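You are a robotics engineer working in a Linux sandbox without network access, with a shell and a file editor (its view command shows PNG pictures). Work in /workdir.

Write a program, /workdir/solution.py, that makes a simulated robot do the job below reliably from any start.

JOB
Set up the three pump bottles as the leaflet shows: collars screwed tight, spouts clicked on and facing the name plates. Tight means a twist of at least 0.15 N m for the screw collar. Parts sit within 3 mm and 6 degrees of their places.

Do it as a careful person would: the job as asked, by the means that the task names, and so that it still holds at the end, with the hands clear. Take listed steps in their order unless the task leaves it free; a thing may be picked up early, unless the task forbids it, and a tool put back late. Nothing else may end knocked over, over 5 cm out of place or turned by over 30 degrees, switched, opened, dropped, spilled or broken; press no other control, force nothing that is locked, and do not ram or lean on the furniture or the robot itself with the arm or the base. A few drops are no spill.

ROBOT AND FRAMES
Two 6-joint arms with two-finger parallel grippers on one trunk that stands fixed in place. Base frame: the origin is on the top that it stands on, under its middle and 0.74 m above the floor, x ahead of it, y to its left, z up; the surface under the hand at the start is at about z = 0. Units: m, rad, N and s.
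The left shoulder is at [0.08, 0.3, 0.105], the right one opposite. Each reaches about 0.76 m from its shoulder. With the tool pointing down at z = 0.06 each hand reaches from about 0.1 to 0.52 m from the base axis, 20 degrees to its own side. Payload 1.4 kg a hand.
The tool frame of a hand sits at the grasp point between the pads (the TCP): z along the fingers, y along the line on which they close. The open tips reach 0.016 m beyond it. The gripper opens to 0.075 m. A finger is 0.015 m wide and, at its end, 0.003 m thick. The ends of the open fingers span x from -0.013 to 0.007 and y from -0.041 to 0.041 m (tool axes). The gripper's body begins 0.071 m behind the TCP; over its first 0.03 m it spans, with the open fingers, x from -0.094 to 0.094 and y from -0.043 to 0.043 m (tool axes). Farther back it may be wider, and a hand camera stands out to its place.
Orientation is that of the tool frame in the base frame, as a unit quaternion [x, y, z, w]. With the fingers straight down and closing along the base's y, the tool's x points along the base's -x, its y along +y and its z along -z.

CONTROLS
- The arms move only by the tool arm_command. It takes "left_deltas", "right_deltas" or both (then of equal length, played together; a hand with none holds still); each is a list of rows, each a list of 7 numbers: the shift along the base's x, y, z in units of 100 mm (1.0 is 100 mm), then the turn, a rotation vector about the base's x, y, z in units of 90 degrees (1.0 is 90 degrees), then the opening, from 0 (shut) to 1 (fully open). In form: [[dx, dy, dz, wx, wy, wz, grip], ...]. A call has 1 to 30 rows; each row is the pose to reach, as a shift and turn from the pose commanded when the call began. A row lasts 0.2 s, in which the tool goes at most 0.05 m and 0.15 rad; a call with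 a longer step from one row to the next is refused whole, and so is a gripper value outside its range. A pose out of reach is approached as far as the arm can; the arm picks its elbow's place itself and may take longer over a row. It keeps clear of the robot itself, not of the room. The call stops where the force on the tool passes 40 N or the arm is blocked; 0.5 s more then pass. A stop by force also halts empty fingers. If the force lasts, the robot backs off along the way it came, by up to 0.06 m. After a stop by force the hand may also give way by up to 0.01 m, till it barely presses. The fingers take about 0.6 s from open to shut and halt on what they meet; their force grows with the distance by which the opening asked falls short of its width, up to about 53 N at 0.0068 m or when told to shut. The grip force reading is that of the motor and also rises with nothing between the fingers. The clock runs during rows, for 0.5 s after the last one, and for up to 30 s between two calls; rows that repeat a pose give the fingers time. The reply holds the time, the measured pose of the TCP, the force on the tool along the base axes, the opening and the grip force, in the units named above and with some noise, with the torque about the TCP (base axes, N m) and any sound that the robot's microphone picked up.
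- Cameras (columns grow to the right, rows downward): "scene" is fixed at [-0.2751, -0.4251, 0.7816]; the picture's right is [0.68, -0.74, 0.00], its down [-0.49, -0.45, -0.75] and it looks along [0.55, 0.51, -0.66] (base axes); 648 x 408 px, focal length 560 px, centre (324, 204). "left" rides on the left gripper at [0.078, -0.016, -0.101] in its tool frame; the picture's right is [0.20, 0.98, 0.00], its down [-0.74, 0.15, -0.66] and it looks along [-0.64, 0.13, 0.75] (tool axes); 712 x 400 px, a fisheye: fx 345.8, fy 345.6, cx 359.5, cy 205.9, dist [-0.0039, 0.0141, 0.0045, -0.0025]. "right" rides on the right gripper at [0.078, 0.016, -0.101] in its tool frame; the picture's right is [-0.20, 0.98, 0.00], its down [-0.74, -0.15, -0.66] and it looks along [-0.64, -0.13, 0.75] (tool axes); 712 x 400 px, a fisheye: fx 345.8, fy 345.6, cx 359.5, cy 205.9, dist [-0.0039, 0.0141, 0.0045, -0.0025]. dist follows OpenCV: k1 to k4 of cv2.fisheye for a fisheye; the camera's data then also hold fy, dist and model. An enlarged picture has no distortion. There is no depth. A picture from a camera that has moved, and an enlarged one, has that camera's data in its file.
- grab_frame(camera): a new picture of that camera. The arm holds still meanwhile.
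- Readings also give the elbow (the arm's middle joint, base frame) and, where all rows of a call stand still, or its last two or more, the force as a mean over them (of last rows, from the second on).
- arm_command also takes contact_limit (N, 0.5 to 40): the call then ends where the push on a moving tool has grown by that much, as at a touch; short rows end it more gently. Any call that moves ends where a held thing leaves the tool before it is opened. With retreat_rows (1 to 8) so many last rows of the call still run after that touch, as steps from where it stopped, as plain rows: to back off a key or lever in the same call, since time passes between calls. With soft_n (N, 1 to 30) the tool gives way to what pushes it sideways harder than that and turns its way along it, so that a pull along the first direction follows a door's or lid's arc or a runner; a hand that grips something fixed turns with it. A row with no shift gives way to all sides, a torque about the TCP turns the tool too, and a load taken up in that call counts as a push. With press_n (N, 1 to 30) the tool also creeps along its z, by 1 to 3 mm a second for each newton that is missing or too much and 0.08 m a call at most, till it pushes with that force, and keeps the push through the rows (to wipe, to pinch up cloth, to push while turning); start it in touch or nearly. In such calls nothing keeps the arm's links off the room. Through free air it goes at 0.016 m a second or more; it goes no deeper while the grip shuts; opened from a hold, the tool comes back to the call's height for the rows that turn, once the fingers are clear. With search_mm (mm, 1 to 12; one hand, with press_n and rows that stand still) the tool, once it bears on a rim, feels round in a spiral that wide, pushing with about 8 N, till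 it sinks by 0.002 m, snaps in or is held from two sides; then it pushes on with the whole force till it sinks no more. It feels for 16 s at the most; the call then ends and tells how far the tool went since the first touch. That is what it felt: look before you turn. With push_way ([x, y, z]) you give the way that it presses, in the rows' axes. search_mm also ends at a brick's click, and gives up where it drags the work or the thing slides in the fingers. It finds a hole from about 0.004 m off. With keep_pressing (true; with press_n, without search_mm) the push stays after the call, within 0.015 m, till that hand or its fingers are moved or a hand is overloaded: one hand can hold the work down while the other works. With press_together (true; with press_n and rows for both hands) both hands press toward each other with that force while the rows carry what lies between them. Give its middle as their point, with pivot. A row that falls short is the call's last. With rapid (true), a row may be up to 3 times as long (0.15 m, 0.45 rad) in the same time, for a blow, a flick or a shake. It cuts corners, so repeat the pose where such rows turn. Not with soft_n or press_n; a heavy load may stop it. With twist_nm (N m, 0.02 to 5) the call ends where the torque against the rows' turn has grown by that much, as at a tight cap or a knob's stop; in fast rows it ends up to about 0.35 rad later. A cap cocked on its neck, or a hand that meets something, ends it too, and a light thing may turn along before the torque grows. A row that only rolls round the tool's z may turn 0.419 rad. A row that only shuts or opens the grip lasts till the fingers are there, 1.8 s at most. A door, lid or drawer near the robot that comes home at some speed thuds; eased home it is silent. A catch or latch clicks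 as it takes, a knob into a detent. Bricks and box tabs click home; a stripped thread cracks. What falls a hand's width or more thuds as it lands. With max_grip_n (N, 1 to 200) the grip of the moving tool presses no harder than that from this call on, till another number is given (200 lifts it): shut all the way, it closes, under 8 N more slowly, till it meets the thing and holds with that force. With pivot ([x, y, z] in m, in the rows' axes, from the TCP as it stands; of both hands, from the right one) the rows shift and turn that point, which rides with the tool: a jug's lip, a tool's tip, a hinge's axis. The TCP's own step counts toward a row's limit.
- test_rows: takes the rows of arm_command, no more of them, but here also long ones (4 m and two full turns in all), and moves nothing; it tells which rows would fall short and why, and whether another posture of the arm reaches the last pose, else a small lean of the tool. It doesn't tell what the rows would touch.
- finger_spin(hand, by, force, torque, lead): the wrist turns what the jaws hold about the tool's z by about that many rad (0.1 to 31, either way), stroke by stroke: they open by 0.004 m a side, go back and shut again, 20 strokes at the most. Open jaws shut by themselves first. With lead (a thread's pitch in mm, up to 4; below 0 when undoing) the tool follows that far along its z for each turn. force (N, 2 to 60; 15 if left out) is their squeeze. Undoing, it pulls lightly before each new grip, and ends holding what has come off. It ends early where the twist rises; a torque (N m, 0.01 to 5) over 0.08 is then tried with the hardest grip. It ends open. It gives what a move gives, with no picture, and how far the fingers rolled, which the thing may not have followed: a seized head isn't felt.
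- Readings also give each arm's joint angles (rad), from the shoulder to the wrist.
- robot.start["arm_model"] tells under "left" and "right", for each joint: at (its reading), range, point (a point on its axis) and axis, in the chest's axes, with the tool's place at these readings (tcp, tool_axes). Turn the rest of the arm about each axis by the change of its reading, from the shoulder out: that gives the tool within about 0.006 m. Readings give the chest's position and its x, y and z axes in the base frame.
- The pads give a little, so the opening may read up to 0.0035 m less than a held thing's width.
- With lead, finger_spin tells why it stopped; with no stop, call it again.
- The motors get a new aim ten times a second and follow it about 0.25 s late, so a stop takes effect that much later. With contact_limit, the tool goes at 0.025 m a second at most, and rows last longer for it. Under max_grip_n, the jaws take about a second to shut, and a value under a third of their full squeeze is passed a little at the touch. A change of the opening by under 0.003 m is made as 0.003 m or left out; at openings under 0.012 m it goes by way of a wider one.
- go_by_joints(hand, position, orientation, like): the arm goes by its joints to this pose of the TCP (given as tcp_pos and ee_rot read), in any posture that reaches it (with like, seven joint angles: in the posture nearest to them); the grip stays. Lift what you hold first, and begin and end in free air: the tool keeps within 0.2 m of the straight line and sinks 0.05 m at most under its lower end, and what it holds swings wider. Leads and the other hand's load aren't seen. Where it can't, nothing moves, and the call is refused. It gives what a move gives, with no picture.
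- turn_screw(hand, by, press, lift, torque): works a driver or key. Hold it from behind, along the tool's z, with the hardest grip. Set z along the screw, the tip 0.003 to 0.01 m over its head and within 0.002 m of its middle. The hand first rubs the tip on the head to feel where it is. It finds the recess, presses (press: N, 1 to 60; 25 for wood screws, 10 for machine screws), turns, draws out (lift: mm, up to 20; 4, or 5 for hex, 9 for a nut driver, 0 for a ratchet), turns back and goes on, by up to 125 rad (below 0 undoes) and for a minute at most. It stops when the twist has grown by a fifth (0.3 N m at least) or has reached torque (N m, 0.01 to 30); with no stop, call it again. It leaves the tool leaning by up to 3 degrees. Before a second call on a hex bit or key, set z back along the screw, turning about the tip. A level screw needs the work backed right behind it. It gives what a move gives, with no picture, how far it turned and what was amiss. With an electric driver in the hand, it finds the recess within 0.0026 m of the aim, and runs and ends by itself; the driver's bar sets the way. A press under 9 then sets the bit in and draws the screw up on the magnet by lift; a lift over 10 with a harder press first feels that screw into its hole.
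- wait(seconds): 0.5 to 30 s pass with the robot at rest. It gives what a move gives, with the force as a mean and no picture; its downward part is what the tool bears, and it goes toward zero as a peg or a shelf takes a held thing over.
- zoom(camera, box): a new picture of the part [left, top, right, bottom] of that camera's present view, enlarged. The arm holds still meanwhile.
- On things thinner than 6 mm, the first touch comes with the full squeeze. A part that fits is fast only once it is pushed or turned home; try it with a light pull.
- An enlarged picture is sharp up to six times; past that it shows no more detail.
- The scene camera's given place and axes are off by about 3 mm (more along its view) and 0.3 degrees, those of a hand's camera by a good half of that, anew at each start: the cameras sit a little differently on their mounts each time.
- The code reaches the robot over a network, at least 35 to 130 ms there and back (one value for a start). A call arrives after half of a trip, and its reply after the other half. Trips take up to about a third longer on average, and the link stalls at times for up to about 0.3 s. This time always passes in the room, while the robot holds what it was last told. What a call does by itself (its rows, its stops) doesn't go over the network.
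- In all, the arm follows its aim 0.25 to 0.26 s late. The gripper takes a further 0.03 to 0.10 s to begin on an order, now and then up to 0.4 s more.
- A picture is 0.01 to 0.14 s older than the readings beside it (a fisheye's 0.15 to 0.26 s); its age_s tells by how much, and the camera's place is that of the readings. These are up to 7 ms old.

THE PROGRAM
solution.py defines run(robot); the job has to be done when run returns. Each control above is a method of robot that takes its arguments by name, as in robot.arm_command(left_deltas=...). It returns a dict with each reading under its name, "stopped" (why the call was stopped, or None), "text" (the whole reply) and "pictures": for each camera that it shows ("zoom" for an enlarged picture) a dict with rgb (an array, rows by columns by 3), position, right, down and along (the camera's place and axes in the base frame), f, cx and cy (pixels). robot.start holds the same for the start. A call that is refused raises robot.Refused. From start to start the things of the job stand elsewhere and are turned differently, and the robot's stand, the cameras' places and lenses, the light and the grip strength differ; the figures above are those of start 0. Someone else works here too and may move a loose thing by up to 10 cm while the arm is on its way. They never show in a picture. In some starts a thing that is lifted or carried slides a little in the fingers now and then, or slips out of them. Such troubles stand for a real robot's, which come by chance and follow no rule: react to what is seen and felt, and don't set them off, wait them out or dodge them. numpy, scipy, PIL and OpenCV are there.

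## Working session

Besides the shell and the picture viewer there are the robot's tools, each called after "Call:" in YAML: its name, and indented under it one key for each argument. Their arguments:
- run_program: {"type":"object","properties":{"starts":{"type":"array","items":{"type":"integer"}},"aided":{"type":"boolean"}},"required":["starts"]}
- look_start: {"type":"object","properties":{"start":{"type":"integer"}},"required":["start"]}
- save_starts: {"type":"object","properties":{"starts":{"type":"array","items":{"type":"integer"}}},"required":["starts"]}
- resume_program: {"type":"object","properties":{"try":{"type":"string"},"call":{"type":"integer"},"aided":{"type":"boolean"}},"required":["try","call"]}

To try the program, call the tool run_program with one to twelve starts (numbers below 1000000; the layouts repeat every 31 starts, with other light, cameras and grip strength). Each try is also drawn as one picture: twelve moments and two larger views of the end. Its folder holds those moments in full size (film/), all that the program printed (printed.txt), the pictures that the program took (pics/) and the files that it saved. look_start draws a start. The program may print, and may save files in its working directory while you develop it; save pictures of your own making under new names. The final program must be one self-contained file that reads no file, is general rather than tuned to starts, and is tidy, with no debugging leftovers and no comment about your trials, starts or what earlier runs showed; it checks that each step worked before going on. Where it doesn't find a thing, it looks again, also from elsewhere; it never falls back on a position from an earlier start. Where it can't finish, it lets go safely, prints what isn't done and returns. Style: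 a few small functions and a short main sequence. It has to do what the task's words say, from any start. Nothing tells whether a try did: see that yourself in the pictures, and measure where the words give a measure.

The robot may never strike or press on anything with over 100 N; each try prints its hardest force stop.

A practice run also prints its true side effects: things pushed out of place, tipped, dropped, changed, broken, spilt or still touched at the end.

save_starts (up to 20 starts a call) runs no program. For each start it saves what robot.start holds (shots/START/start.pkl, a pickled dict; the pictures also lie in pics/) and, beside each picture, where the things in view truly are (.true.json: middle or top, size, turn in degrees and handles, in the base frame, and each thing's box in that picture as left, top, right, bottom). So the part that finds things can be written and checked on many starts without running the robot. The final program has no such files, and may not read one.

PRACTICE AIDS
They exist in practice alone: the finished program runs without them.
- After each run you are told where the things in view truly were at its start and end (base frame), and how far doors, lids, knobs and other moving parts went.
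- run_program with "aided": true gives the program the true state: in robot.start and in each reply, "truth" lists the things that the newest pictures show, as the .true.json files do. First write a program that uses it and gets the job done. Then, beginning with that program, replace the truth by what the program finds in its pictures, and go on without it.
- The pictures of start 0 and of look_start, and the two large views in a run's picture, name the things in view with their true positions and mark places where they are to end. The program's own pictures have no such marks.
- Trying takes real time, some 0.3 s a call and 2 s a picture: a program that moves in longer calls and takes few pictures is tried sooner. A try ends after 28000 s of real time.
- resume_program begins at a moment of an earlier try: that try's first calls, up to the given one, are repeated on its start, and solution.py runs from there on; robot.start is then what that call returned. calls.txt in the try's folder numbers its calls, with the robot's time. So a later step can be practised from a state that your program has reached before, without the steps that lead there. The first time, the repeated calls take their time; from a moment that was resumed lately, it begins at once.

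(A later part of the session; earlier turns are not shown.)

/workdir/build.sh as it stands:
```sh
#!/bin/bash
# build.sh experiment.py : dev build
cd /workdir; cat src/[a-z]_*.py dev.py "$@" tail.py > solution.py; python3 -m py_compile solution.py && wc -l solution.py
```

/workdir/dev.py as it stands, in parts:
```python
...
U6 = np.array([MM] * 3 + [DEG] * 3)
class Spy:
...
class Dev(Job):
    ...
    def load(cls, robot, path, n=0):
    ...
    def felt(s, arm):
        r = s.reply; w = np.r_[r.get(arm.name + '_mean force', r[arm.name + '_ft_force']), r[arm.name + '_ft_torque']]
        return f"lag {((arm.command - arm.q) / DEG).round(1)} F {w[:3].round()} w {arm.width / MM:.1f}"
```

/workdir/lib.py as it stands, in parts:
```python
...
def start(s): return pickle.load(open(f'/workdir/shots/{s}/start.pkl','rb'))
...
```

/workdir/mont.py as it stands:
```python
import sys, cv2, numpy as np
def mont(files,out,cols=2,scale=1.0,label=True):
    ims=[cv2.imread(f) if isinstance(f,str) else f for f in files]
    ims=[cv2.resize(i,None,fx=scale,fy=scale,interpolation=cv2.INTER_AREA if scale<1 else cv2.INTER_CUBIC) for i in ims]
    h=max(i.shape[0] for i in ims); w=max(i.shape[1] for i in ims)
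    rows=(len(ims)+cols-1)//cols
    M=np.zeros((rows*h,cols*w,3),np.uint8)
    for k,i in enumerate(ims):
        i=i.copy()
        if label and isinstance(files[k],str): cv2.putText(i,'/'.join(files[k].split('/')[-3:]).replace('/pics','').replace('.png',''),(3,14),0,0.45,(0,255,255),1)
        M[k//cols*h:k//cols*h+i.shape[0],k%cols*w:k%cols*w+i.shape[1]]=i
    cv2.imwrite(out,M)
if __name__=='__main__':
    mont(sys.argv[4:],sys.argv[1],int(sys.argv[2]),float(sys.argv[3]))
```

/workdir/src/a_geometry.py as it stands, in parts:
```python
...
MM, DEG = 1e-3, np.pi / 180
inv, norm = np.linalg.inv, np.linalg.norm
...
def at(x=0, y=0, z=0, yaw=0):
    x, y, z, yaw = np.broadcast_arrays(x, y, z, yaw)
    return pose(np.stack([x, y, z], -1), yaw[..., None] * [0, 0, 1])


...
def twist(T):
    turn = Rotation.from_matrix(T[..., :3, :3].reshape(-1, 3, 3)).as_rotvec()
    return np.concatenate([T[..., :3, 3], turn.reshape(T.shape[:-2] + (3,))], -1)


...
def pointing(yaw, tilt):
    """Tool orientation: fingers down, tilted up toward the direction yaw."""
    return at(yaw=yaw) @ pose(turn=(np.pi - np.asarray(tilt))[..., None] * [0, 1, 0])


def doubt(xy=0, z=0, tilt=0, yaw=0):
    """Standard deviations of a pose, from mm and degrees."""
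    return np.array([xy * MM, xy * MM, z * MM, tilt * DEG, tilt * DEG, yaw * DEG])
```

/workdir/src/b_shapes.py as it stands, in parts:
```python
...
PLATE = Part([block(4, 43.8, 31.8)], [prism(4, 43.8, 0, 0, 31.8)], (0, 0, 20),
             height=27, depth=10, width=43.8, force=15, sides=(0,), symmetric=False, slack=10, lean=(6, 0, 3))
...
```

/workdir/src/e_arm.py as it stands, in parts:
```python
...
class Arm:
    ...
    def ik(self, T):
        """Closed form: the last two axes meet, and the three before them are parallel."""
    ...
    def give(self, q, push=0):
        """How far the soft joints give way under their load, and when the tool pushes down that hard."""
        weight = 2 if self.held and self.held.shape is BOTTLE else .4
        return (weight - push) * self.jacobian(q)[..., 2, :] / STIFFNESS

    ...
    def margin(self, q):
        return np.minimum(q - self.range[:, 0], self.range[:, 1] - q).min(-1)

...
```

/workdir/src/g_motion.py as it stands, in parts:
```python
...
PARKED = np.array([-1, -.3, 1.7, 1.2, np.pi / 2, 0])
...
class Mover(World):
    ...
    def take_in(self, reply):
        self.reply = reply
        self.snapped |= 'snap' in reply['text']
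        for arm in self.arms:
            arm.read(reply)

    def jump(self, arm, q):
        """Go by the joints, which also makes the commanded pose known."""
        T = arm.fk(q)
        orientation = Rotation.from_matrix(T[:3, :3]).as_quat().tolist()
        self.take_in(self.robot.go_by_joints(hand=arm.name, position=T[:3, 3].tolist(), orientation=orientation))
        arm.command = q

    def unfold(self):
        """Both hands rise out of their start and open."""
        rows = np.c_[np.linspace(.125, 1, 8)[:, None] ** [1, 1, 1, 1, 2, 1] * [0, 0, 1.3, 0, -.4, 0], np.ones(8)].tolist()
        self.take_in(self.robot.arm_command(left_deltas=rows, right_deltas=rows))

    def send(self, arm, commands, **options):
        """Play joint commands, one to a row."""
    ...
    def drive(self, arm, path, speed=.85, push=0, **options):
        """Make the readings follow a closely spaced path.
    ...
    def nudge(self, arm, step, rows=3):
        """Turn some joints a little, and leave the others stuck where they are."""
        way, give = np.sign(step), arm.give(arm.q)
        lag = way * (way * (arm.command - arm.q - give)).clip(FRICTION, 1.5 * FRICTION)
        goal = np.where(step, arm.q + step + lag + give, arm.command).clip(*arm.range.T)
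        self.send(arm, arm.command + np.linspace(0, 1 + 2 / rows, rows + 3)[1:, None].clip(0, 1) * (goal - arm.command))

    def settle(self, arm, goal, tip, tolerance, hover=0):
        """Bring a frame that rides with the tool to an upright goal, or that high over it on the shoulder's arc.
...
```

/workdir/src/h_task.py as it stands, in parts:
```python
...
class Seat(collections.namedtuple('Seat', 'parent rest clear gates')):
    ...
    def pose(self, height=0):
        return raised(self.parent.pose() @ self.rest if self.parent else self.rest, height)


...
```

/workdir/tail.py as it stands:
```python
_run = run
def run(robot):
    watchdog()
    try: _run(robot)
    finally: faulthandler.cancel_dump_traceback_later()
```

View /workdir/runs/024_start7/film.png

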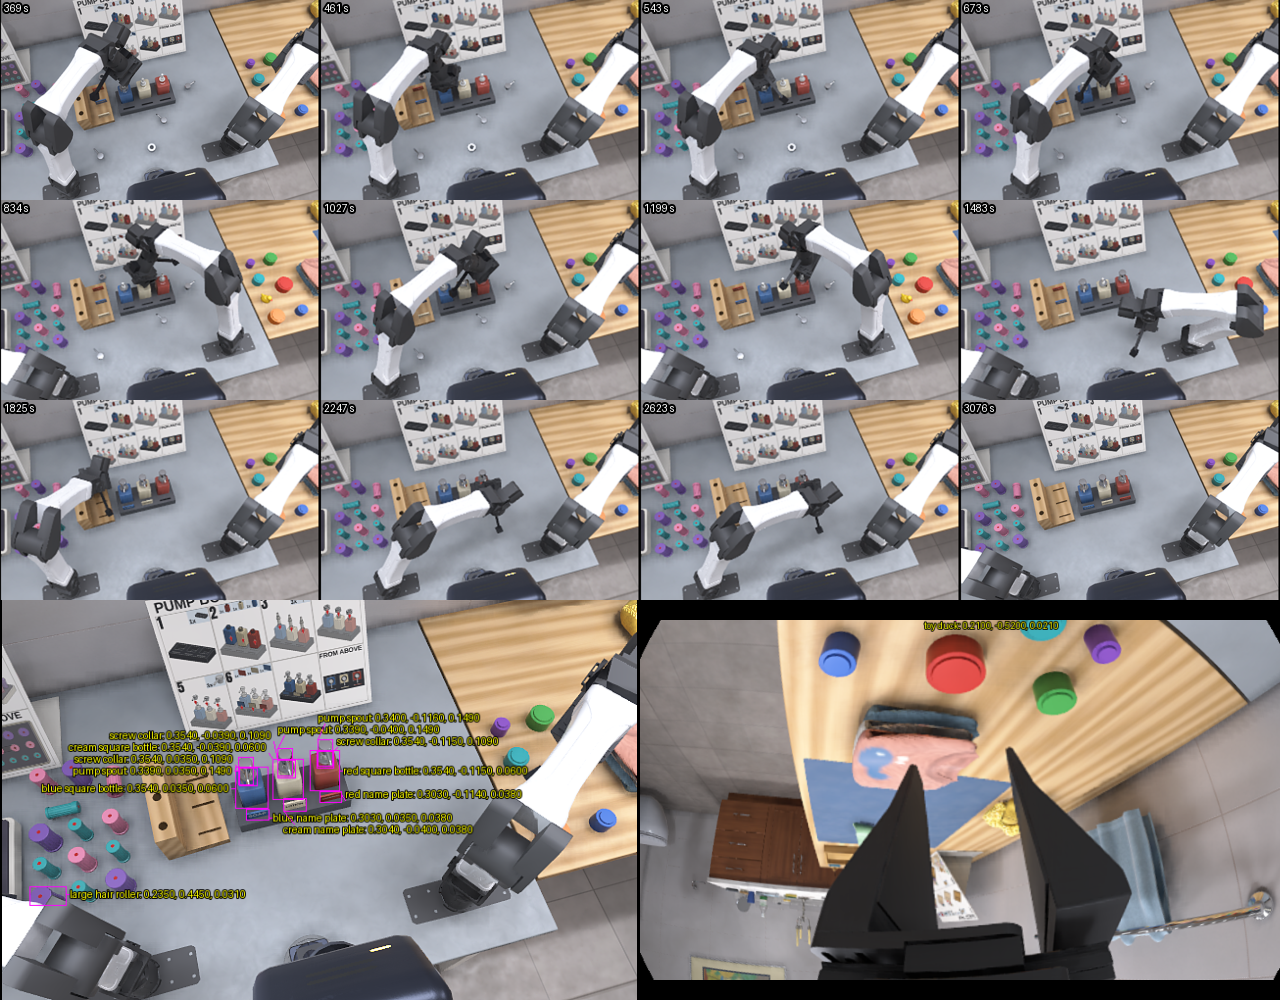

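```bash
cd /workdir/runs/024_start7 && sed -n '/^1104/,/^1170/p' printed.txt | cut -c1-160; ls o11[0-4]*.jpg; python3 ../../mont.py /tmp/m.jpg 2 1 o1105.jpg o1115.jpg o1118.jpg o1120.jpg 2>&1 | tail -1
```

```text
1104 1858.9   clasp [ 0.3 -1.1  1.3  0.9  0.7  0.8] w 44.3
1105   look l z [ 0.  0.  0. -0.  0. -0.] fi100 fi100 ra19? na63
1107   look l z [ 0.5 -0.9 -0.1  0.1  0.1 -0.1] fi90 fi94 ra64 na95
1109   look l w [-0.7 -0.3  0.2 -0.2 -0.1  0.1] tr71 fi86 fi96 tr94 ra95 bo40? bo82 bo70 pu78 pu48? co90 co54 co52 sp33! sp74 na92 na75 na62
1110   look l z [ 0.2 -0.1 -0.1  0.   0.1  0. ] fi92 fi97 tr99 bo85 bo23? pu45? co94 co56 co57 sp23! sp26? na86 na98
1112   look s z  co89 sp85
1113   look l z [-0.1  0.3 -0.2  0.   0.1 -0. ] fi94 fi100 tr94 bo90 bo48? pu65 co85 co71 sp29! sp52 na90 na98
1115   look l z [-0.  -0.2 -0.2  0.   0.   0. ] fi92 fi100 tr93 bo97 bo43? pu59 co82 co65 sp41! sp67 na89 na100
1115 1874.0   lined [0. 0.] [ 0.6 -1.1  5.3 -0.1  2.  -0.7] | TRUE [ 304. -116.   55.] foot 38 yaw -92 tilt 2 est [ 305. -108.]
1118   look l z [-0.1 -0.2 -0.7  0.  -0.   0. ] fi92 fi100 tr88 bo91 bo32? pu55 co90 co35? sp52 sp94 na87 na97
1120   look s z  co88 sp85
1121   look l z [-0.   0.2  0.2  0.1  0.1 -0. ] fi91 fi100 tr97 bo97 bo44? pu66 co88 co67 sp34! sp65 na93 na98
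1128   look l z [-0.3  0.2 -0.1  0.  -0.  -0. ] fi91 fi99 tr94 bo93 bo44? pu62 co82 co59 sp25! sp70 na89 na100
1135   look l z [-0.2 -0.3 -0.   0.   0.   0.1] fi91 fi99 tr93 bo90 bo38? pu83 pu62 co90 co61 sp23! sp54 na89 na95
1141 1913.3   lined [0. 0.] [-0.6 -4.3  4.4 -1.2  1.6 -0.6] | TRUE [ 301. -114.   53.] foot 37 yaw -92 tilt 4 est [ 304. -110.]
1144   look l z [-0.   0.1 -0.1 -0.  -0.   0. ] fi91 fi99 tr89 bo97 bo41? pu75 pu66 co85 co63 sp29! sp80 na89 na98
1146   look s z  co88 sp85
1147   look l z [ 0.1  0.  -0.   0.1  0.  -0.1] fi92 fi98 tr97 bo81 bo48? pu77 pu66 co90 co72 sp34! sp65 na89 na98
1154   look l z [ 0.   0.1 -0.1 -0.   0.   0. ] fi91 fi98 tr96 bo100 bo44? pu66 co86 co59 sp25! sp81 na95 na98
1161   look l z [ 0.1 -0.2 -0.1  0.   0.   0. ] fi93 fi100 tr95 bo97 bo36? pu79 pu69 co89 co74 sp27! sp59 na93 na95
1167 1951.9   lined [1. 0.] [-3.2  0.4  3.3  0.1  1.8 -0.9] | TRUE [ 299. -115.   52.] foot 36 yaw -92 tilt 5 est [ 301. -106.]
1170   look l z [-0.1 -0.2 -0.2 -0.  -0.   0.1] fi92 fi100 tr91 bo90 bo33? pu80 pu66 co88 co63 sp30! sp57 na84 na93
o1105.jpg
o1107.jpg
o1109.jpg
o1110.jpg
o1112.jpg
o1113.jpg
o1115.jpg
o1118.jpg
o1120.jpg
o1121.jpg
o1128.jpg
o1135.jpg
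o1144.jpg
o1146.jpg
o1147.jpg
```

View /tmp/m.jpg

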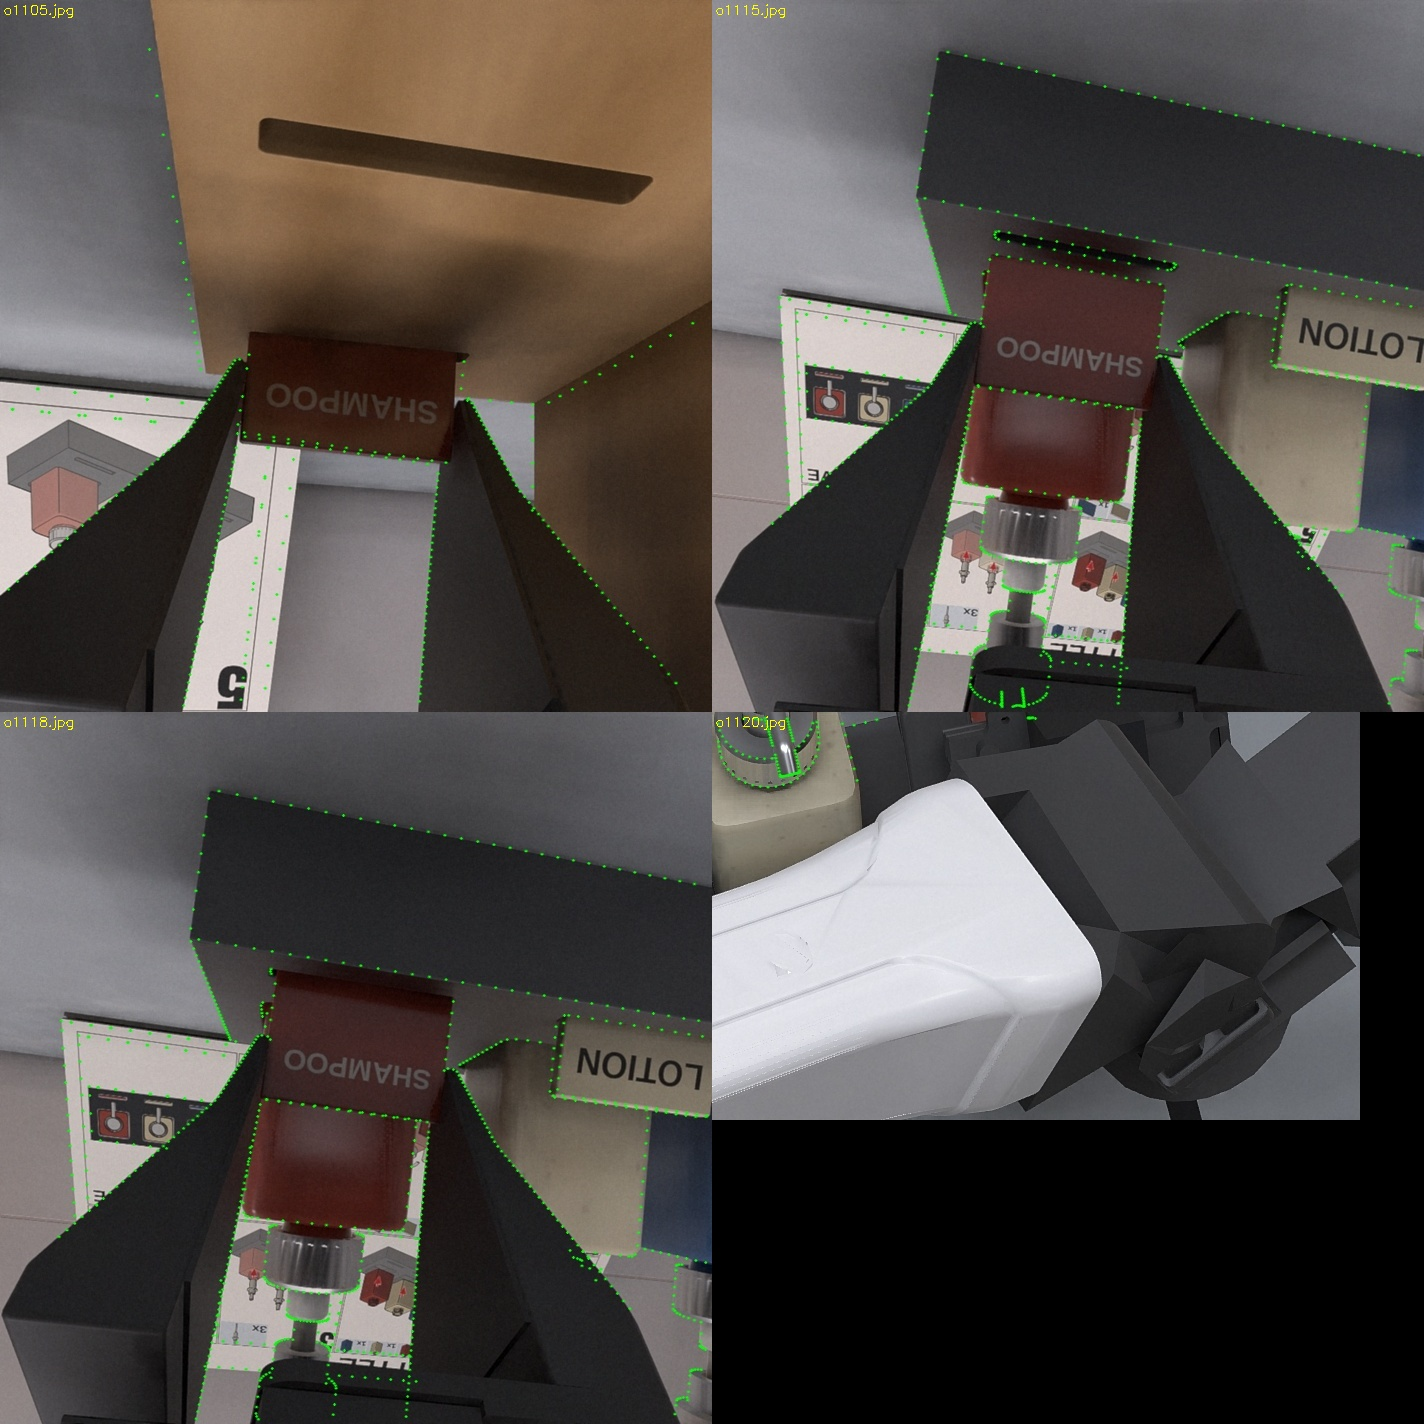

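```bash
cd /workdir && cat > x13.py <<'E'
def run(robot):
    w = Dev(Spy(robot)); w.unfold(); log = []; rng = np.random.default_rng(1)
    for arm in w.arms: w.jump(arm, PARKED)
    for arm in w.arms:
        s = arm.side
        for x, y, yaw, tilt in ((.3, -.115 * s, 0, 42), (.3, .04 * s, 0, 42), (.354, -.115 * s, -40 * s, 30), (.36, .3 * s, 0, 20), (.2, .1 * s, -s * 20, 10)):
            q = arm.ik(at(x, y, .2) @ pointing(yaw * DEG, tilt * DEG))
            if arm.margin(q) < .05: print('skip'); continue
            w.drive(arm, np.linspace(arm.q, q, 50))
            rows = []
            for k in range(24):
                step = rng.choice([-1, 1], 6) * rng.uniform(.3, 1.2, 6) * DEG * (rng.random(6) < .6)
                q0, c0 = arm.q, arm.command
                w.nudge(arm, step); rows.append((step, q0, c0, arm.q, arm.command, arm.give(arm.q)))
            log.append((arm.name, np.array(rows)))
        w.drive(arm, np.linspace(arm.q, PARKED, 50))
    pickle.dump(log, open('nudges.pkl', 'wb'))
E
./build.sh x13.py
```

```text
1471 solution.py
```

Call:
run_program:
  starts: [7,12]
  aided: true

```text
start 7: the program ran to its end; ended at 181 s after 105 calls; force stops 0; side effects: none; picture: runs/025_start7/film.png
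truly, at the start (base frame, m): blue square bottle middle [0.175, -0.174, 0.052], turned 12.0 degrees; white pump middle [0.42, 0.214, 0.072], turned 93.0 degrees; blue name plate middle [0.361, 0.139, 0.024], turned -87.0 degrees; cream square bottle middle [0.451, -0.023, 0.052], turned 163.0 degrees; white pump middle [0.358, 0.211, 0.072], turned 93.0 degrees; cream name plate middle [0.299, 0.136, 0.024], turned -87.0 degrees; red square bottle middle [0.289, -0.33, 0.052], turned 94.0 degrees; white pump middle [0.296, 0.208, 0.072], turned 93.0 degrees; red name plate middle [0.423, 0.142, 0.024], turned -87.0 degrees; screw collar middle [0.131, -0.015, 0.008], turned 103.0 degrees; pump spout middle [0.158, 0.184, 0.011], turned 120.0 degrees; screw collar middle [0.127, 0.062, 0.008], turned -85.0 degrees; pump spout middle [0.235, -0.08, 0.011], turned 124.0 degrees; screw collar middle [0.487, 0.118, 0.008], turned -75.0 degrees; pump spout middle [0.352, -0.238, 0.011], turned 23.0 degrees; medium hair roller middle [0.363, 0.311, 0.031], turned 90.0 degrees
truly, at the end (base frame, m): blue square bottle middle [0.175, -0.174, 0.052], turned 12.0 degrees; white pump middle [0.42, 0.214, 0.072], turned 93.0 degrees; blue name plate middle [0.361, 0.139, 0.024], turned -87.0 degrees; cream square bottle middle [0.451, -0.023, 0.052], turned 163.0 degrees; white pump middle [0.358, 0.211, 0.072], turned 93.0 degrees; cream name plate middle [0.299, 0.136, 0.024], turned -87.0 degrees; red square bottle middle [0.289, -0.33, 0.052], turned 94.0 degrees; white pump middle [0.296, 0.208, 0.072], turned 93.0 degrees; red name plate middle [0.423, 0.142, 0.024], turned -87.0 degrees; screw collar middle [0.131, -0.015, 0.008], turned 103.0 degrees; pump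 spout middle [0.158, 0.184, 0.011], turned 120.0 degrees; screw collar middle [0.127, 0.062, 0.008], turned -85.0 degrees; pump spout middle [0.235, -0.08, 0.011], turned 124.0 degrees; screw collar middle [0.487, 0.118, 0.008], turned -75.0 degrees; pump spout middle [0.352, -0.238, 0.011], turned 23.0 degrees; large hair roller middle [0.235, 0.445, 0.031], turned 90.0 degrees
skip
skip
skip
skip
skip
skip

start 12: the program ran to its end; ended at 177 s after 105 calls; force stops 0; side effects: none; picture: runs/025_start12/film.png
truly, at the start (base frame, m): blue square bottle middle [0.228, -0.173, 0.052], turned 178.0 degrees; white pump middle [0.367, 0.275, 0.072], turned 90.0 degrees; blue name plate middle [0.305, 0.203, 0.024], turned -90.0 degrees; cream square bottle middle [0.175, -0.044, 0.052], turned -55.0 degrees; white pump middle [0.305, 0.275, 0.072], turned 90.0 degrees; cream name plate middle [0.243, 0.203, 0.024], turned -90.0 degrees; red square bottle middle [0.094, -0.092, 0.052], turned -81.0 degrees; white pump middle [0.243, 0.275, 0.072], turned 90.0 degrees; red name plate middle [0.367, 0.203, 0.024], turned -90.0 degrees; screw collar middle [0.43, 0.046, 0.008], turned 95.0 degrees; pump spout middle [0.405, -0.081, 0.011], turned -16.0 degrees; screw collar middle [0.373, 0.118, 0.008], turned 6.0 degrees; pump spout middle [0.143, 0.186, 0.011], turned -114.0 degrees; screw collar middle [0.192, 0.036, 0.008], turned 94.0 degrees; pump spout middle [0.278, -0.305, 0.011], turned 83.0 degrees; medium hair roller middle [0.415, 0.361, 0.015], turned 90.0 degrees
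truly, at the end (base frame, m): blue square bottle middle [0.228, -0.173, 0.052], turned 178.0 degrees; white pump middle [0.367, 0.275, 0.072], turned 90.0 degrees; blue name plate middle [0.305, 0.203, 0.024], turned -90.0 degrees; cream square bottle middle [0.175, -0.044, 0.052], turned -55.0 degrees; white pump middle [0.305, 0.275, 0.072], turned 90.0 degrees; cream name plate middle [0.243, 0.203, 0.024], turned -90.0 degrees; red square bottle middle [0.094, -0.092, 0.052], turned -81.0 degrees; white pump middle [0.243, 0.275, 0.072], turned 90.0 degrees; red name plate middle [0.367, 0.203, 0.024], turned -90.0 degrees; screw collar middle [0.43, 0.046, 0.008], turned 95.0 degrees; pump spout middle [0.405, -0.081, 0.011], turned -16.0 degrees; screw collar middle [0.373, 0.118, 0.008], turned 6.0 degrees; pump spout middle [0.143, 0.186, 0.011], turned -114.0 degrees; screw collar middle [0.192, 0.036, 0.008], turned 94.0 degrees; pump spout middle [0.278, -0.305, 0.011], turned 83.0 degrees; large hair roller middle [0.185, 0.495, 0.031], turned 90.0 degrees
skip
skip
skip
skip
skip
skip
```

```bash
cd /workdir && cat > t_nudge.py <<'E'
import pickle,sys,numpy as np
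np.set_printoptions(precision=2,suppress=True,linewidth=200)
for f in sys.argv[1:]:
  for name,R in pickle.load(open(f'runs/{f}/nudges.pkl','rb')):
    step,q0,c0,q1,c1,give=np.degrees(R).transpose(1,0,2)
    lag=c1-q1-give; dq=q1-q0
    print(name,'q',q1.mean(0).round())
    for s in (1,-1):
        m=(s*step>0)&(s*dq>.1)
        print('   ',s,'lag',np.array([lag[m[:,j],j].mean() if m[:,j].any() else np.nan for j in range(6)]),'sd',np.array([lag[m[:,j],j].std() if m[:,j].any() else np.nan for j in range(6)]))
    print('    idle rms',np.sqrt(((dq*(step==0))**2).sum(0)/(step==0).sum(0)),'err rms',np.sqrt((((dq-step)*(step!=0))**2).sum(0)/(step!=0).sum(0)))
E
python3 t_nudge.py 025_start7 025_start12 2>&1
```

```text
left q [ 57.   0.  92.  62. 123.  50.]
    1 lag [0.36 0.79 0.87 0.92 0.82 0.59] sd [0.08 0.3  0.16 0.12 0.   0.21]
    -1 lag [-0.33 -1.09 -0.67 -0.78 -0.82 -0.76] sd [0.11 0.12 0.32 0.07 0.18 0.13]
    idle rms [0.12 0.16 0.13 0.15 0.24 0.35] err rms [0.08 0.28 0.31 0.14 0.28 0.23]
left q [-5.  2. 89. 71. 89.  3.]
    1 lag [0.49 0.82 0.93 0.87 0.56 0.62] sd [0.07 0.11 0.11 0.12 0.15 0.13]
    -1 lag [-0.38 -1.06 -0.86 -0.68 -0.6  -0.54] sd [0.09 0.18 0.23 0.23 0.09 0.08]
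    idle rms [0.13 0.13 0.27 0.25 0.15 0.19] err rms [0.13 0.19 0.18 0.2  0.16 0.14]
right q [ 59.  -2.  93.  64. 127.  52.]
    1 lag [0.49 0.93 0.76 1.06 0.84 0.65] sd [0.08 0.13 0.21 0.16 0.14 0.13]
    -1 lag [-0.41 -0.88 -1.04 -0.75 -0.89 -0.55] sd [0.08 0.18 0.24 0.11 0.11 0.21]
    idle rms [0.1  0.21 0.18 0.29 0.2  0.24] err rms [0.14 0.16 0.28 0.26 0.24 0.21]
right q [-0. -0. 85. 71. 89. -2.]
    1 lag [0.47 0.93 0.87 0.82 0.74 0.71] sd [0.08 0.21 0.08 0.14 0.16 0.06]
    -1 lag [-0.27 -0.87 -1.09 -0.6  -0.42 -0.57] sd [0.11 0.14 0.14 0.06 0.13 0.17]
    idle rms [0.11 0.22 0.33 0.16 0.18 0.19] err rms [0.14 0.18 0.22 0.16 0.26 0.15]
left q [ 58.  -0.  93.  62. 122.  50.]
    1 lag [0.41 0.95 0.78 0.96 1.03 0.48] sd [0.1  0.08 0.15 0.22 0.   0.08]
    -1 lag [-0.3  -0.96 -1.   -0.63 -0.92 -0.5 ] sd [0.12 0.17 0.18 0.24 0.12 0.2 ]
    idle rms [0.09 0.12 0.12 0.15 0.14 0.34] err rms [0.1  0.15 0.26 0.32 0.27 0.19]
left q [-4.  1. 89. 72. 89.  3.]
    1 lag [0.4  0.91 0.77 0.79 0.76 0.48] sd [0.03 0.15 0.26 0.16 0.11 0.15]
    -1 lag [-0.42 -0.94 -1.   -0.63 -0.6  -0.42] sd [0.11 0.29 0.25 0.21 0.13 0.04]
    idle rms [0.12 0.15 0.22 0.16 0.17 0.17] err rms [0.11 0.22 0.32 0.19 0.19 0.25]
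right q [ 59.  -2.  93.  63. 127.  52.]
    1 lag [0.3  0.81 0.85 1.07 0.81 0.54] sd [0.09 0.23 0.29 0.15 0.14 0.19]
    -1 lag [-0.35 -0.88 -0.97 -0.94 -0.95 -0.8 ] sd [0.09 0.14 0.16 0.22 0.12 0.11]
    idle rms [0.08 0.17 0.28 0.21 0.21 0.19] err rms [0.1  0.17 0.26 0.32 0.24 0.18]
right q [ 0.  0. 84. 71. 90. -1.]
    1 lag [0.37 0.95 0.77 1.07 0.68 0.77] sd [0.12 0.13 0.15 0.14 0.2  0.07]
    -1 lag [-0.37 -0.91 -1.12 -0.74 -0.74 -0.65] sd [0.08 0.18 0.18 0.19 0.07 0.09]
    idle rms [0.12 0.21 0.3  0.21 0.13 0.18] err rms [0.11 0.18 0.28 0.28 0.17 0.15]
```

```bash
cd /workdir && cat > x13.py <<'E'
class D2(Dev):
    def nudge(s, arm, step, rows=3):
        q0, c0 = arm.q, arm.command
        super().nudge(arm, step, rows); s.rows.append((step, q0, c0, arm.q, arm.command, arm.give(arm.q)))
        if s.loud: print('   ask', (step / DEG).round(1), 'got', ((arm.q - q0) / DEG).round(1), 'lag', ((arm.command - arm.q) / DEG).round(1), 'err', (twist(inv(s.goal) @ arm.pose() @ s.tip) / U6).round(1))
def run(robot):
    w = D2(Spy(robot)); w.unfold(); log = []; rng = np.random.default_rng(1)
    for arm in w.arms: w.jump(arm, PARKED)
    arm = w.arms[0]
    for x, y, z in ((.303, -.115, .05), (.303, -.04, .05)):
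        grasp = PLATE.grasps[8, 0]
        q = arm.ik(at(x, y, z) @ grasp); print('q', q / DEG, 'margin', arm.margin(q) / DEG)
        up = q - [0, .3, 0, 0, 0, 0]
        w.drive(arm, np.linspace(arm.q, up, 50)); w.drive(arm, np.linspace(arm.q, q, 50))
        w.rows, w.loud = [], True
        for k in range(2):
            w.goal, w.tip = at(x + rng.normal(0, .002), y + rng.normal(0, .002), z), inv(grasp)
            print('settle', w.settle(arm, w.goal, w.tip, doubt(.33, 1.5, 1, 1), .004))
        w.loud = False
        for k in range(30):
            step = rng.choice([-1, 1], 6) * rng.uniform(.3, 1.2, 6) * DEG * (rng.random(6) < .6)
            w.nudge(arm, np.where(abs(arm.q + step - q) > 1.2 * DEG, -step, step))
        log.append((arm.name, np.array(w.rows)))
    pickle.dump(log, open('nudges.pkl', 'wb'))
E
./build.sh x13.py
```

```text
1478 solution.py
```

Call:
run_program:
  starts: [7]
  aided: true

```text
start 7: the program ran to its end; ended at 137 s after 81 calls; force stops 0; side effects: none; picture: runs/026_start7/film.png
truly, at the start (base frame, m): blue square bottle middle [0.175, -0.174, 0.052], turned 12.0 degrees; white pump middle [0.42, 0.214, 0.072], turned 93.0 degrees; blue name plate middle [0.361, 0.139, 0.024], turned -87.0 degrees; cream square bottle middle [0.451, -0.023, 0.052], turned 163.0 degrees; white pump middle [0.358, 0.211, 0.072], turned 93.0 degrees; cream name plate middle [0.299, 0.136, 0.024], turned -87.0 degrees; red square bottle middle [0.289, -0.33, 0.052], turned 94.0 degrees; white pump middle [0.296, 0.208, 0.072], turned 93.0 degrees; red name plate middle [0.423, 0.142, 0.024], turned -87.0 degrees; screw collar middle [0.131, -0.015, 0.008], turned 103.0 degrees; pump spout middle [0.158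, 0.184, 0.011], turned 120.0 degrees; screw collar middle [0.127, 0.062, 0.008], turned -85.0 degrees; pump spout middle [0.235, -0.08, 0.011], turned 124.0 degrees; screw collar middle [0.487, 0.118, 0.008], turned -75.0 degrees; pump spout middle [0.352, -0.238, 0.011], turned 23.0 degrees; medium hair roller middle [0.363, 0.311, 0.031], turned 90.0 degrees
truly, at the end (base frame, m): blue square bottle middle [0.175, -0.174, 0.052], turned 12.0 degrees; white pump middle [0.42, 0.214, 0.072], turned 93.0 degrees; blue name plate middle [0.361, 0.139, 0.024], turned -87.0 degrees; cream square bottle middle [0.451, -0.023, 0.052], turned 163.0 degrees; white pump middle [0.358, 0.211, 0.072], turned 93.0 degrees; cream name plate middle [0.299, 0.136, 0.024], turned -87.0 degrees; red square bottle middle [0.289, -0.33, 0.052], turned 94.0 degrees; white pump middle [0.296, 0.208, 0.072], turned 93.0 degrees; red name plate middle [0.423, 0.142, 0.024], turned -87.0 degrees; screw collar middle [0.131, -0.015, 0.008], turned 103.0 degrees; pump spout middle [0.158, 0.184, 0.011], turned 120.0 degrees; screw collar middle [0.127, 0.062, 0.008], turned -85.0 degrees; pump spout middle [0.235, -0.08, 0.011], turned 124.0 degrees; screw collar middle [0.487, 0.118, 0.008], turned -75.0 degrees; pump spout middle [0.352, -0.238, 0.011], turned 23.0 degrees; bottle caddy middle [0.34, -0.04, 0.017], turned -90.0 degrees
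q [ 69.17  34.51  72.55  55.19 128.71  62.89] margin 32.80979154658596
   ask [ 0.  -0.3  0.   0.   0.4  1.5] got [-0.1  0.  -0.3  0.3  0.4  1.6] lag [-0.2 -1.3  0.5  0.3  0.9  0.4] err [ 0.4 -0.   2.9 -0.9 -0.2  1.5]
settle False
   ask [ 0.   0.6 -1.3 -0.  -0.8 -1.8] got [ 0.   0.2 -2.   0.1 -0.4 -1.5] lag [-0.2  1.1 -0.4  0.2 -0.9 -0.9] err [ 2.1 -3.3 11.3 -1.7 -0.5  0.2]
   ask [ 0.   0.4  0.7  0.  -0.2  0. ] got [-0.   0.3  0.9  0.  -0.2 -0.2] lag [-0.2  1.3  0.6  0.2 -0.8 -0.8] err [-0.   0.9  3.8 -0.5  0.2  0. ]
   ask [ 0.  -0.   0.   0.   0.   1.1] got [-0.1  0.2  0.1 -0.1 -0.3  0.7] lag [-0.1  1.1  0.5  0.3 -0.5  1. ] err [-0.7  0.   1.6 -0.9  0.5  0.5]
   ask [ 0.   0.  -0.4  0.   0.  -1.3] got [ 0.1  0.2 -0.9  0.3  0.1 -1.2] lag [-0.2  0.9 -0.6  0.  -0.6 -0.7] err [ 0.2 -1.2  4.6 -0.5  0.3 -0.4]
   ask [ 0.   0.   0.   0.   0.  -0.6] got [-0.  -0.1  0.1 -0.1 -0.2 -0.8] lag [-0.2  1.  -0.7  0.2 -0.4 -0.5] err [ 0.  -0.7  4.5 -0.1  0.4 -1. ]
settle False
q [ 65.1   17.92  97.15  44.17 127.37  58.  ] margin 43.830466775234356
   ask [0.  0.  0.  0.7 1.2 0. ] got [ 0.   0.3 -0.4  0.8  1.   0.4] lag [-0.2  1.  -0.8  0.8  0.9  0.4] err [ 0.4 -2.5  3.1  0.  -0.5  0.5]
   ask [ 0.   0.   0.   0.   0.  -1.8] got [-0.  -0.1  0.1  0.   0.1 -1.7] lag [-0.1  1.1 -0.8  0.8  0.8 -0.7] err [ 0.9  0.   3.4  1.2 -0.6 -0.6]
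   ask [ 0.   0.   0.   0.  -0.2  0. ] got [ 0.   0.1  0.1 -0.1  0.  -0.2] lag [-0.2  1.  -0.9  0.9 -0.8 -0.5] err [ 0.8  0.1  2.4  1.4 -0.6 -0.8]
   ask [ 0.  -0.3  0.   0.  -0.2  0. ] got [ 0.  -0.1 -0.4  0.5 -0.1  0.1] lag [-0.2 -1.2 -0.6  0.4 -0.9 -0.6] err [ 0.2  0.2  4.3  1.4 -0.5 -0.8]
   ask [0.  0.  0.  0.  0.  0.8] got [-0.  -0.  -0.1  0.1 -0.3  0.7] lag [-0.1 -1.2 -0.5  0.3 -0.6  0.6] err [-0.3 -1.2  4.5  0.7 -0.2 -0.3]
   ask [0.  0.  0.  0.  0.3 0. ] got [-0.1 -0.1  0.   0.  -0.   0.1] lag [-0.1 -1.1 -0.5  0.3  1.   0.6] err [-0.  -0.8  4.8  0.7 -0.2 -0.2]
settle False
   ask [ 0.   0.2 -0.  -0.9 -0.5  0. ] got [ 0.   0.1 -0.1 -1.3 -0.2  0. ] lag [-0.1  0.8 -0.4 -0.5 -0.8  0.5] err [ 1.6 -2.   5.4 -0.5 -0.6 -0.3]
   ask [ 0.  -0.   0.   0.7  0.   1.2] got [-0.1 -0.   0.2  0.6 -0.3  1.1] lag [-0.1  0.8 -0.6  0.7 -0.5  0.7] err [-0.4 -0.2  3.6 -0.7  0.1  0.5]
settle False
```

```bash
cd /workdir && cat runs/026_start7/printed.txt | sed 's/  */ /g'; python3 t_nudge.py 026_start7
```

```text
q [ 69.17 34.51 72.55 55.19 128.71 62.89] margin 32.80979154658596
 ask [ 0. -0.3 0. 0. 0.4 1.5] got [-0.1 0. -0.3 0.3 0.4 1.6] lag [-0.2 -1.3 0.5 0.3 0.9 0.4] err [ 0.4 -0. 2.9 -0.9 -0.2 1.5]
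settle False
 ask [ 0. 0.6 -1.3 -0. -0.8 -1.8] got [ 0. 0.2 -2. 0.1 -0.4 -1.5] lag [-0.2 1.1 -0.4 0.2 -0.9 -0.9] err [ 2.1 -3.3 11.3 -1.7 -0.5 0.2]
 ask [ 0. 0.4 0.7 0. -0.2 0. ] got [-0. 0.3 0.9 0. -0.2 -0.2] lag [-0.2 1.3 0.6 0.2 -0.8 -0.8] err [-0. 0.9 3.8 -0.5 0.2 0. ]
 ask [ 0. -0. 0. 0. 0. 1.1] got [-0.1 0.2 0.1 -0.1 -0.3 0.7] lag [-0.1 1.1 0.5 0.3 -0.5 1. ] err [-0.7 0. 1.6 -0.9 0.5 0.5]
 ask [ 0. 0. -0.4 0. 0. -1.3] got [ 0.1 0.2 -0.9 0.3 0.1 -1.2] lag [-0.2 0.9 -0.6 0. -0.6 -0.7] err [ 0.2 -1.2 4.6 -0.5 0.3 -0.4]
 ask [ 0. 0. 0. 0. 0. -0.6] got [-0. -0.1 0.1 -0.1 -0.2 -0.8] lag [-0.2 1. -0.7 0.2 -0.4 -0.5] err [ 0. -0.7 4.5 -0.1 0.4 -1. ]
settle False
q [ 65.1 17.92 97.15 44.17 127.37 58. ] margin 43.830466775234356
 ask [0. 0. 0. 0.7 1.2 0. ] got [ 0. 0.3 -0.4 0.8 1. 0.4] lag [-0.2 1. -0.8 0.8 0.9 0.4] err [ 0.4 -2.5 3.1 0. -0.5 0.5]
 ask [ 0. 0. 0. 0. 0. -1.8] got [-0. -0.1 0.1 0. 0.1 -1.7] lag [-0.1 1.1 -0.8 0.8 0.8 -0.7] err [ 0.9 0. 3.4 1.2 -0.6 -0.6]
 ask [ 0. 0. 0. 0. -0.2 0. ] got [ 0. 0.1 0.1 -0.1 0. -0.2] lag [-0.2 1. -0.9 0.9 -0.8 -0.5] err [ 0.8 0.1 2.4 1.4 -0.6 -0.8]
 ask [ 0. -0.3 0. 0. -0.2 0. ] got [ 0. -0.1 -0.4 0.5 -0.1 0.1] lag [-0.2 -1.2 -0.6 0.4 -0.9 -0.6] err [ 0.2 0.2 4.3 1.4 -0.5 -0.8]
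 ask [0. 0. 0. 0. 0. 0.8] got [-0. -0. -0.1 0.1 -0.3 0.7] lag [-0.1 -1.2 -0.5 0.3 -0.6 0.6] err [-0.3 -1.2 4.5 0.7 -0.2 -0.3]
 ask [0. 0. 0. 0. 0.3 0. ] got [-0.1 -0.1 0. 0. -0. 0.1] lag [-0.1 -1.1 -0.5 0.3 1. 0.6] err [-0. -0.8 4.8 0.7 -0.2 -0.2]
settle False
 ask [ 0. 0.2 -0. -0.9 -0.5 0. ] got [ 0. 0.1 -0.1 -1.3 -0.2 0. ] lag [-0.1 0.8 -0.4 -0.5 -0.8 0.5] err [ 1.6 -2. 5.4 -0.5 -0.6 -0.3]
 ask [ 0. -0. 0. 0.7 0. 1.2] got [-0.1 -0. 0.2 0.6 -0.3 1.1] lag [-0.1 0.8 -0.6 0.7 -0.5 0.7] err [-0.4 -0.2 3.6 -0.7 0.1 0.5]
settle False
left q [ 69.  35.  73.  55. 129.  63.]
    1 lag [0.3  1.34 0.99 0.78 0.8  0.65] sd [0.09 0.13 0.24 0.27 0.14 0.18]
    -1 lag [-0.32 -1.42 -0.64 -0.91 -0.94 -0.6 ] sd [0.09 0.21 0.35 0.22 0.13 0.19]
    idle rms [0.05 0.12 0.42 0.36 0.18 0.23] err rms [0.1  0.46 0.35 0.3  0.25 0.21]
left q [ 65.  18.  97.  45. 127.  58.]
    1 lag [0.32 1.06 0.78 0.96 0.74 0.65] sd [0.04 0.18 0.28 0.13 0.11 0.16]
    -1 lag [-0.35 -1.3  -0.58 -0.71 -0.86 -0.62] sd [0.08 0.2  0.24 0.22 0.07 0.17]
    idle rms [0.06 0.17 0.21 0.33 0.18 0.23] err rms [0.06 0.35 0.39 0.21 0.21 0.18]
```

```bash
cd /workdir && cat > t_nudge2.py <<'E'
import pickle,sys,numpy as np
np.set_printoptions(precision=2,suppress=True,linewidth=200)
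R=np.concatenate([R for f in sys.argv[1:] for name,R in pickle.load(open(f'runs/{f}/nudges.pkl','rb'))])
step,q0,c0,q1,c1,give=np.degrees(R).transpose(1,0,2)
dq,dc=q1-q0,c1-c0; lag0=c0-q0-give; dl=dc-dq
for j in range(6):
    m=step[:,j]==0
    A=np.c_[np.delete(dq,j,1),np.delete(dc,j,1),lag0[:,j]][m]
    x=np.linalg.lstsq(A,dq[m,j],rcond=None)[0]
    print(j,m.sum(),'rms',dq[m,j].std().round(2),'->',(dq[m,j]-A@x).std().round(2),'dq',np.insert(x[:5],j,0),'dc',np.insert(x[5:10],j,0),'lag',x[10].round(2))
print(np.corrcoef((dq-step).T))
R=pickle.load(open('runs/026_start7/nudges.pkl','rb'))[0][1]
step,q0,c0,q1,c1,give=np.degrees(R).transpose(1,0,2)
for k in range(6,26): print(step[k].round(1),(q1-q0)[k].round(1),(c1-q1)[k].round(1))
E
python3 t_nudge2.py 026_start7 025_start7 025_start12; python3 -c "
import pickle
s=pickle.load(open('/workdir/shots/7/start.pkl','rb'))
for k,v in s.items():
    if k not in('pictures','arm_model','text'): print(k,v)
"
```

```text
0 125 rms 0.09 -> 0.07 dq [ 0.   -0.01  0.   -0.    0.07  0.03] dc [ 0.    0.    0.    0.01 -0.02 -0.02] lag 0.15
1 99 rms 0.17 -> 0.12 dq [-0.03  0.   -0.04  0.11  0.03  0.05] dc [ 0.02  0.    0.   -0.05 -0.   -0.02] lag 0.09
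2 124 rms 0.26 -> 0.14 dq [ 0.16 -0.05  0.   -0.12 -0.09 -0.14] dc [-0.11  0.06  0.    0.1   0.03  0.06] lag 0.19
3 124 rms 0.25 -> 0.17 dq [ 0.1   0.05 -0.06  0.   -0.01  0.04] dc [-0.03 -0.06  0.    0.    0.02 -0.01] lag 0.21
4 115 rms 0.18 -> 0.13 dq [ 0.22  0.    0.04 -0.01  0.   -0.01] dc [-0.12 -0.01 -0.03 -0.01  0.   -0.01] lag 0.17
5 98 rms 0.22 -> 0.12 dq [ 0.18 -0.04 -0.1   0.08  0.05  0.  ] dc [-0.06 -0.    0.05 -0.02  0.    0.  ] lag 0.26
[[ 1.   -0.04  0.04  0.03  0.4   0.29]
 [-0.04  1.   -0.36  0.29 -0.03  0.17]
 [ 0.04 -0.36  1.   -0.39 -0.1  -0.18]
 [ 0.03  0.29 -0.39  1.   -0.04  0.24]
 [ 0.4  -0.03 -0.1  -0.04  1.    0.21]
 [ 0.29  0.17 -0.18  0.24  0.21  1.  ]]
[-0.  -0.8  0.3 -1.   0.8  0.6] [-0.   0.  -0.1 -0.7  0.5  0.7] [-0.1 -1.8  1.3 -1.2  1.1  0.5]
[ 0.7 -0.   1.2  1.  -0.  -0. ] [ 0.7 -0.   1.5  1.2  0.2  0.2] [ 0.3 -1.8  1.   0.4  0.8  0.3]
[-0.8  0.   0.4 -0.9 -0.   0.8] [-0.8 -0.2  0.3 -0.5 -0.   0.7] [-0.4 -1.7  1.1 -1.2  0.9  0.7]
[ 0.   1.  -0.5  0.4  0.   0. ] [ 0.   0.4 -0.4  0.1  0.1  0. ] [-0.4  1.3 -1.1  0.9  0.8  0.7]
[-0.9 -1.   1.2 -0.  -0.  -0. ] [-0.8 -0.3  1.4  0.7  0.   0.3] [-0.4 -1.8  0.7  0.3  0.8  0.4]
[ 1.   0.5 -0.  -0.4 -1.  -0.4] [ 1.1  0.1  0.1 -0.3 -0.6 -0.3] [ 0.2  1.1  0.6 -0.9 -0.9 -0.8]
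[ 0.  -0.  -1.  -0.9  0.7 -0. ] [-0.   0.1 -1.1 -0.8  0.4 -0.1] [ 0.3  1.  -0.9 -1.   1.1 -0.6]
[-0.  -1.  -0.9 -0.  -0.  -0.7] [ 0.  -0.2 -1.6 -0.4  0.4 -0.8] [ 0.3 -1.8 -0.4 -0.6  0.7 -0.5]
[-0.  -0.  -0.  -0.6 -0.  -0. ] [-0.   0.1 -0.3 -0.1 -0.   0.1] [ 0.3 -1.9 -0.1 -1.3  0.7 -0.6]
[-0.5  0.4 -0.   1.  -0.6 -0. ] [-0.5 -0.   0.4  1.1 -0.4 -0.1] [-0.3  1.2 -0.5  0.5 -0.7 -0.5]
[ 0.  -0.5  1.1 -0.7  0.   0.9] [-0.  -0.1  1.1 -0.6 -0.   0.7] [-0.3 -1.4  0.9 -0.9 -0.7  0.8]
[-0.   0.6  0.   0.8  0.3 -0. ] [-0.   0.1  0.8  0.2  0.   0.1] [-0.3  1.3  0.   1.2  1.1  0.6]
[-0.  -1.1 -0.8 -1.  -0.9  0.6] [-0.1 -0.4 -1.  -0.9 -0.5  0.5] [-0.2 -1.6 -0.9 -1.  -0.8  0.7]
[-0.  -0.8  1.1  0.   0.8 -0. ] [ 0.  -0.8  1.2 -0.3  0.6  0.1] [-0.3 -1.5  0.7 -0.7  1.   0.6]
[-0.5  0.9  0.   0.4  1.2 -0.4] [-0.6  0.5  0.1  0.3  1.2 -0.7] [-0.2  1.2  0.6  0.8  1.  -0.3]
[-0.   1.2 -1.2  1.  -0.9  1.1] [-0.   1.4 -1.7  1.5 -0.5  1. ] [-0.2  1.  -0.5  0.3 -0.9  0.7]
[-0.  -1.   0.9 -0.8  0.3 -0.7] [ 0.  -0.2  1.  -0.9  0.2 -0.8] [-0.2 -1.8  0.8 -0.8  0.9 -0.5]
[-0.  -0.3 -1.  -0.4 -0.4  0. ] [-0.   0.1 -1.7 -0.1 -0.1  0. ] [-0.2 -1.9 -0.4 -1.1 -0.7 -0.5]
[-0.  -0.4 -0.  -0.   0.   0. ] [-0.  -0.2  0.3 -0.5 -0.  -0. ] [-0.2 -1.7 -0.7 -0.6 -0.7 -0.4]
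[ 0.4 -1.2  0.9  1.2 -0.6 -1. ] [ 0.3 -0.9  1.3  1.1 -0.6 -1.2] [ 0.4 -1.7  0.4  0.7 -0.7 -0.4]
stopped None
time 0.0
left_tcp_pos [0.3984, 0.294, 0.1103]
left_ee_rot [-0.002, 1.0, -0.005, 0.0]
left_ft_force [0.1, -0.1, 0.0]
left_ft_torque [0.0, -0.03, -0.01]
left_grip_width 0.075
left_gripper_force 0.1
left_joint angles [0.01, 0.431, 0.0, 1.358, 1.353, 1.56, 0.016]
left_elbow [0.1902, 0.2989, 0.345]
right_tcp_pos [0.3977, -0.2942, 0.1242]
right_ee_rot [0.002, 1.0, 0.006, -0.007]
right_ft_force [-0.2, 0.1, -1.0]
right_ft_torque [0.02, -0.01, 0.02]
right_grip_width 0.075
right_gripper_force 0.0
right_joint angles [0.01, 0.443, 0.0, 1.286, 1.426, 1.559, 0.014]
right_elbow [0.193, -0.2989, 0.343]
chest position [-0.0, -0.0001, 0.1049]
chest axes [[1.0, 0.0, 0.0], [0.0, 1.0, 0.0], [0.0, 0.0, 1.0]]
```

```bash
cd /workdir && cat > x14.py <<'E'
def run(robot):
    w = Dev(Spy(robot)); w.unfold(); arm = w.arms[0]
    for a in w.arms: w.jump(a, PARKED)
    q = arm.ik(at(.33, .15, .15) @ pointing(0, 30 * DEG)); w.drive(arm, np.linspace(arm.q, q, 50))
    def centre(tag):
        lags = []
        for s in (1, -1, 1, -1):
            w.send(arm, arm.command + s * 4 * DEG * np.linspace(0, 1.6, 9)[1:, None].clip(0, 1) * np.ones(6)); lags.append(arm.command - arm.q)
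        print(tag, 'centre', np.mean(lags, 0) / DEG)
    centre('fresh')
    w.jump(arm, arm.q); centre('jump to q')
    w.jump(arm, arm.command); centre('jump to command')
    arm.command = arm.command + np.array([0, 0, 0, 1.5, 1.5, 1.5]) * DEG; centre('spoilt')
    w.jump(arm, arm.q); centre('jump to q')
    arm.command = arm.command + np.array([0, 0, 0, 1.5, 1.5, 1.5]) * DEG
    w.jump(arm, arm.command + [0, -.1, 0, 0, 0, 0]); centre('spoilt, long jump')
    for k in range(3):
        try: w.drive(arm, np.linspace(arm.q, arm.q + [0, 0, 0, 0, .3 * (-1) ** k, .8 * (-1) ** k], 20), .5, twist_nm=.02)
        except Trouble as t: print('stop', w.felt(arm))
        centre('after twist stop')
    w.jump(arm, q); centre('long jump')
    # creep
    w.nudge(arm, np.ones(6) * DEG); q0 = arm.q
    for k in range(4): w.take_in(w.robot.wait(seconds=2)); print('creep', (arm.q - q0) / DEG, (arm.command - arm.q) / DEG)
E
./build.sh x14.py
```

```text
1478 solution.py
```

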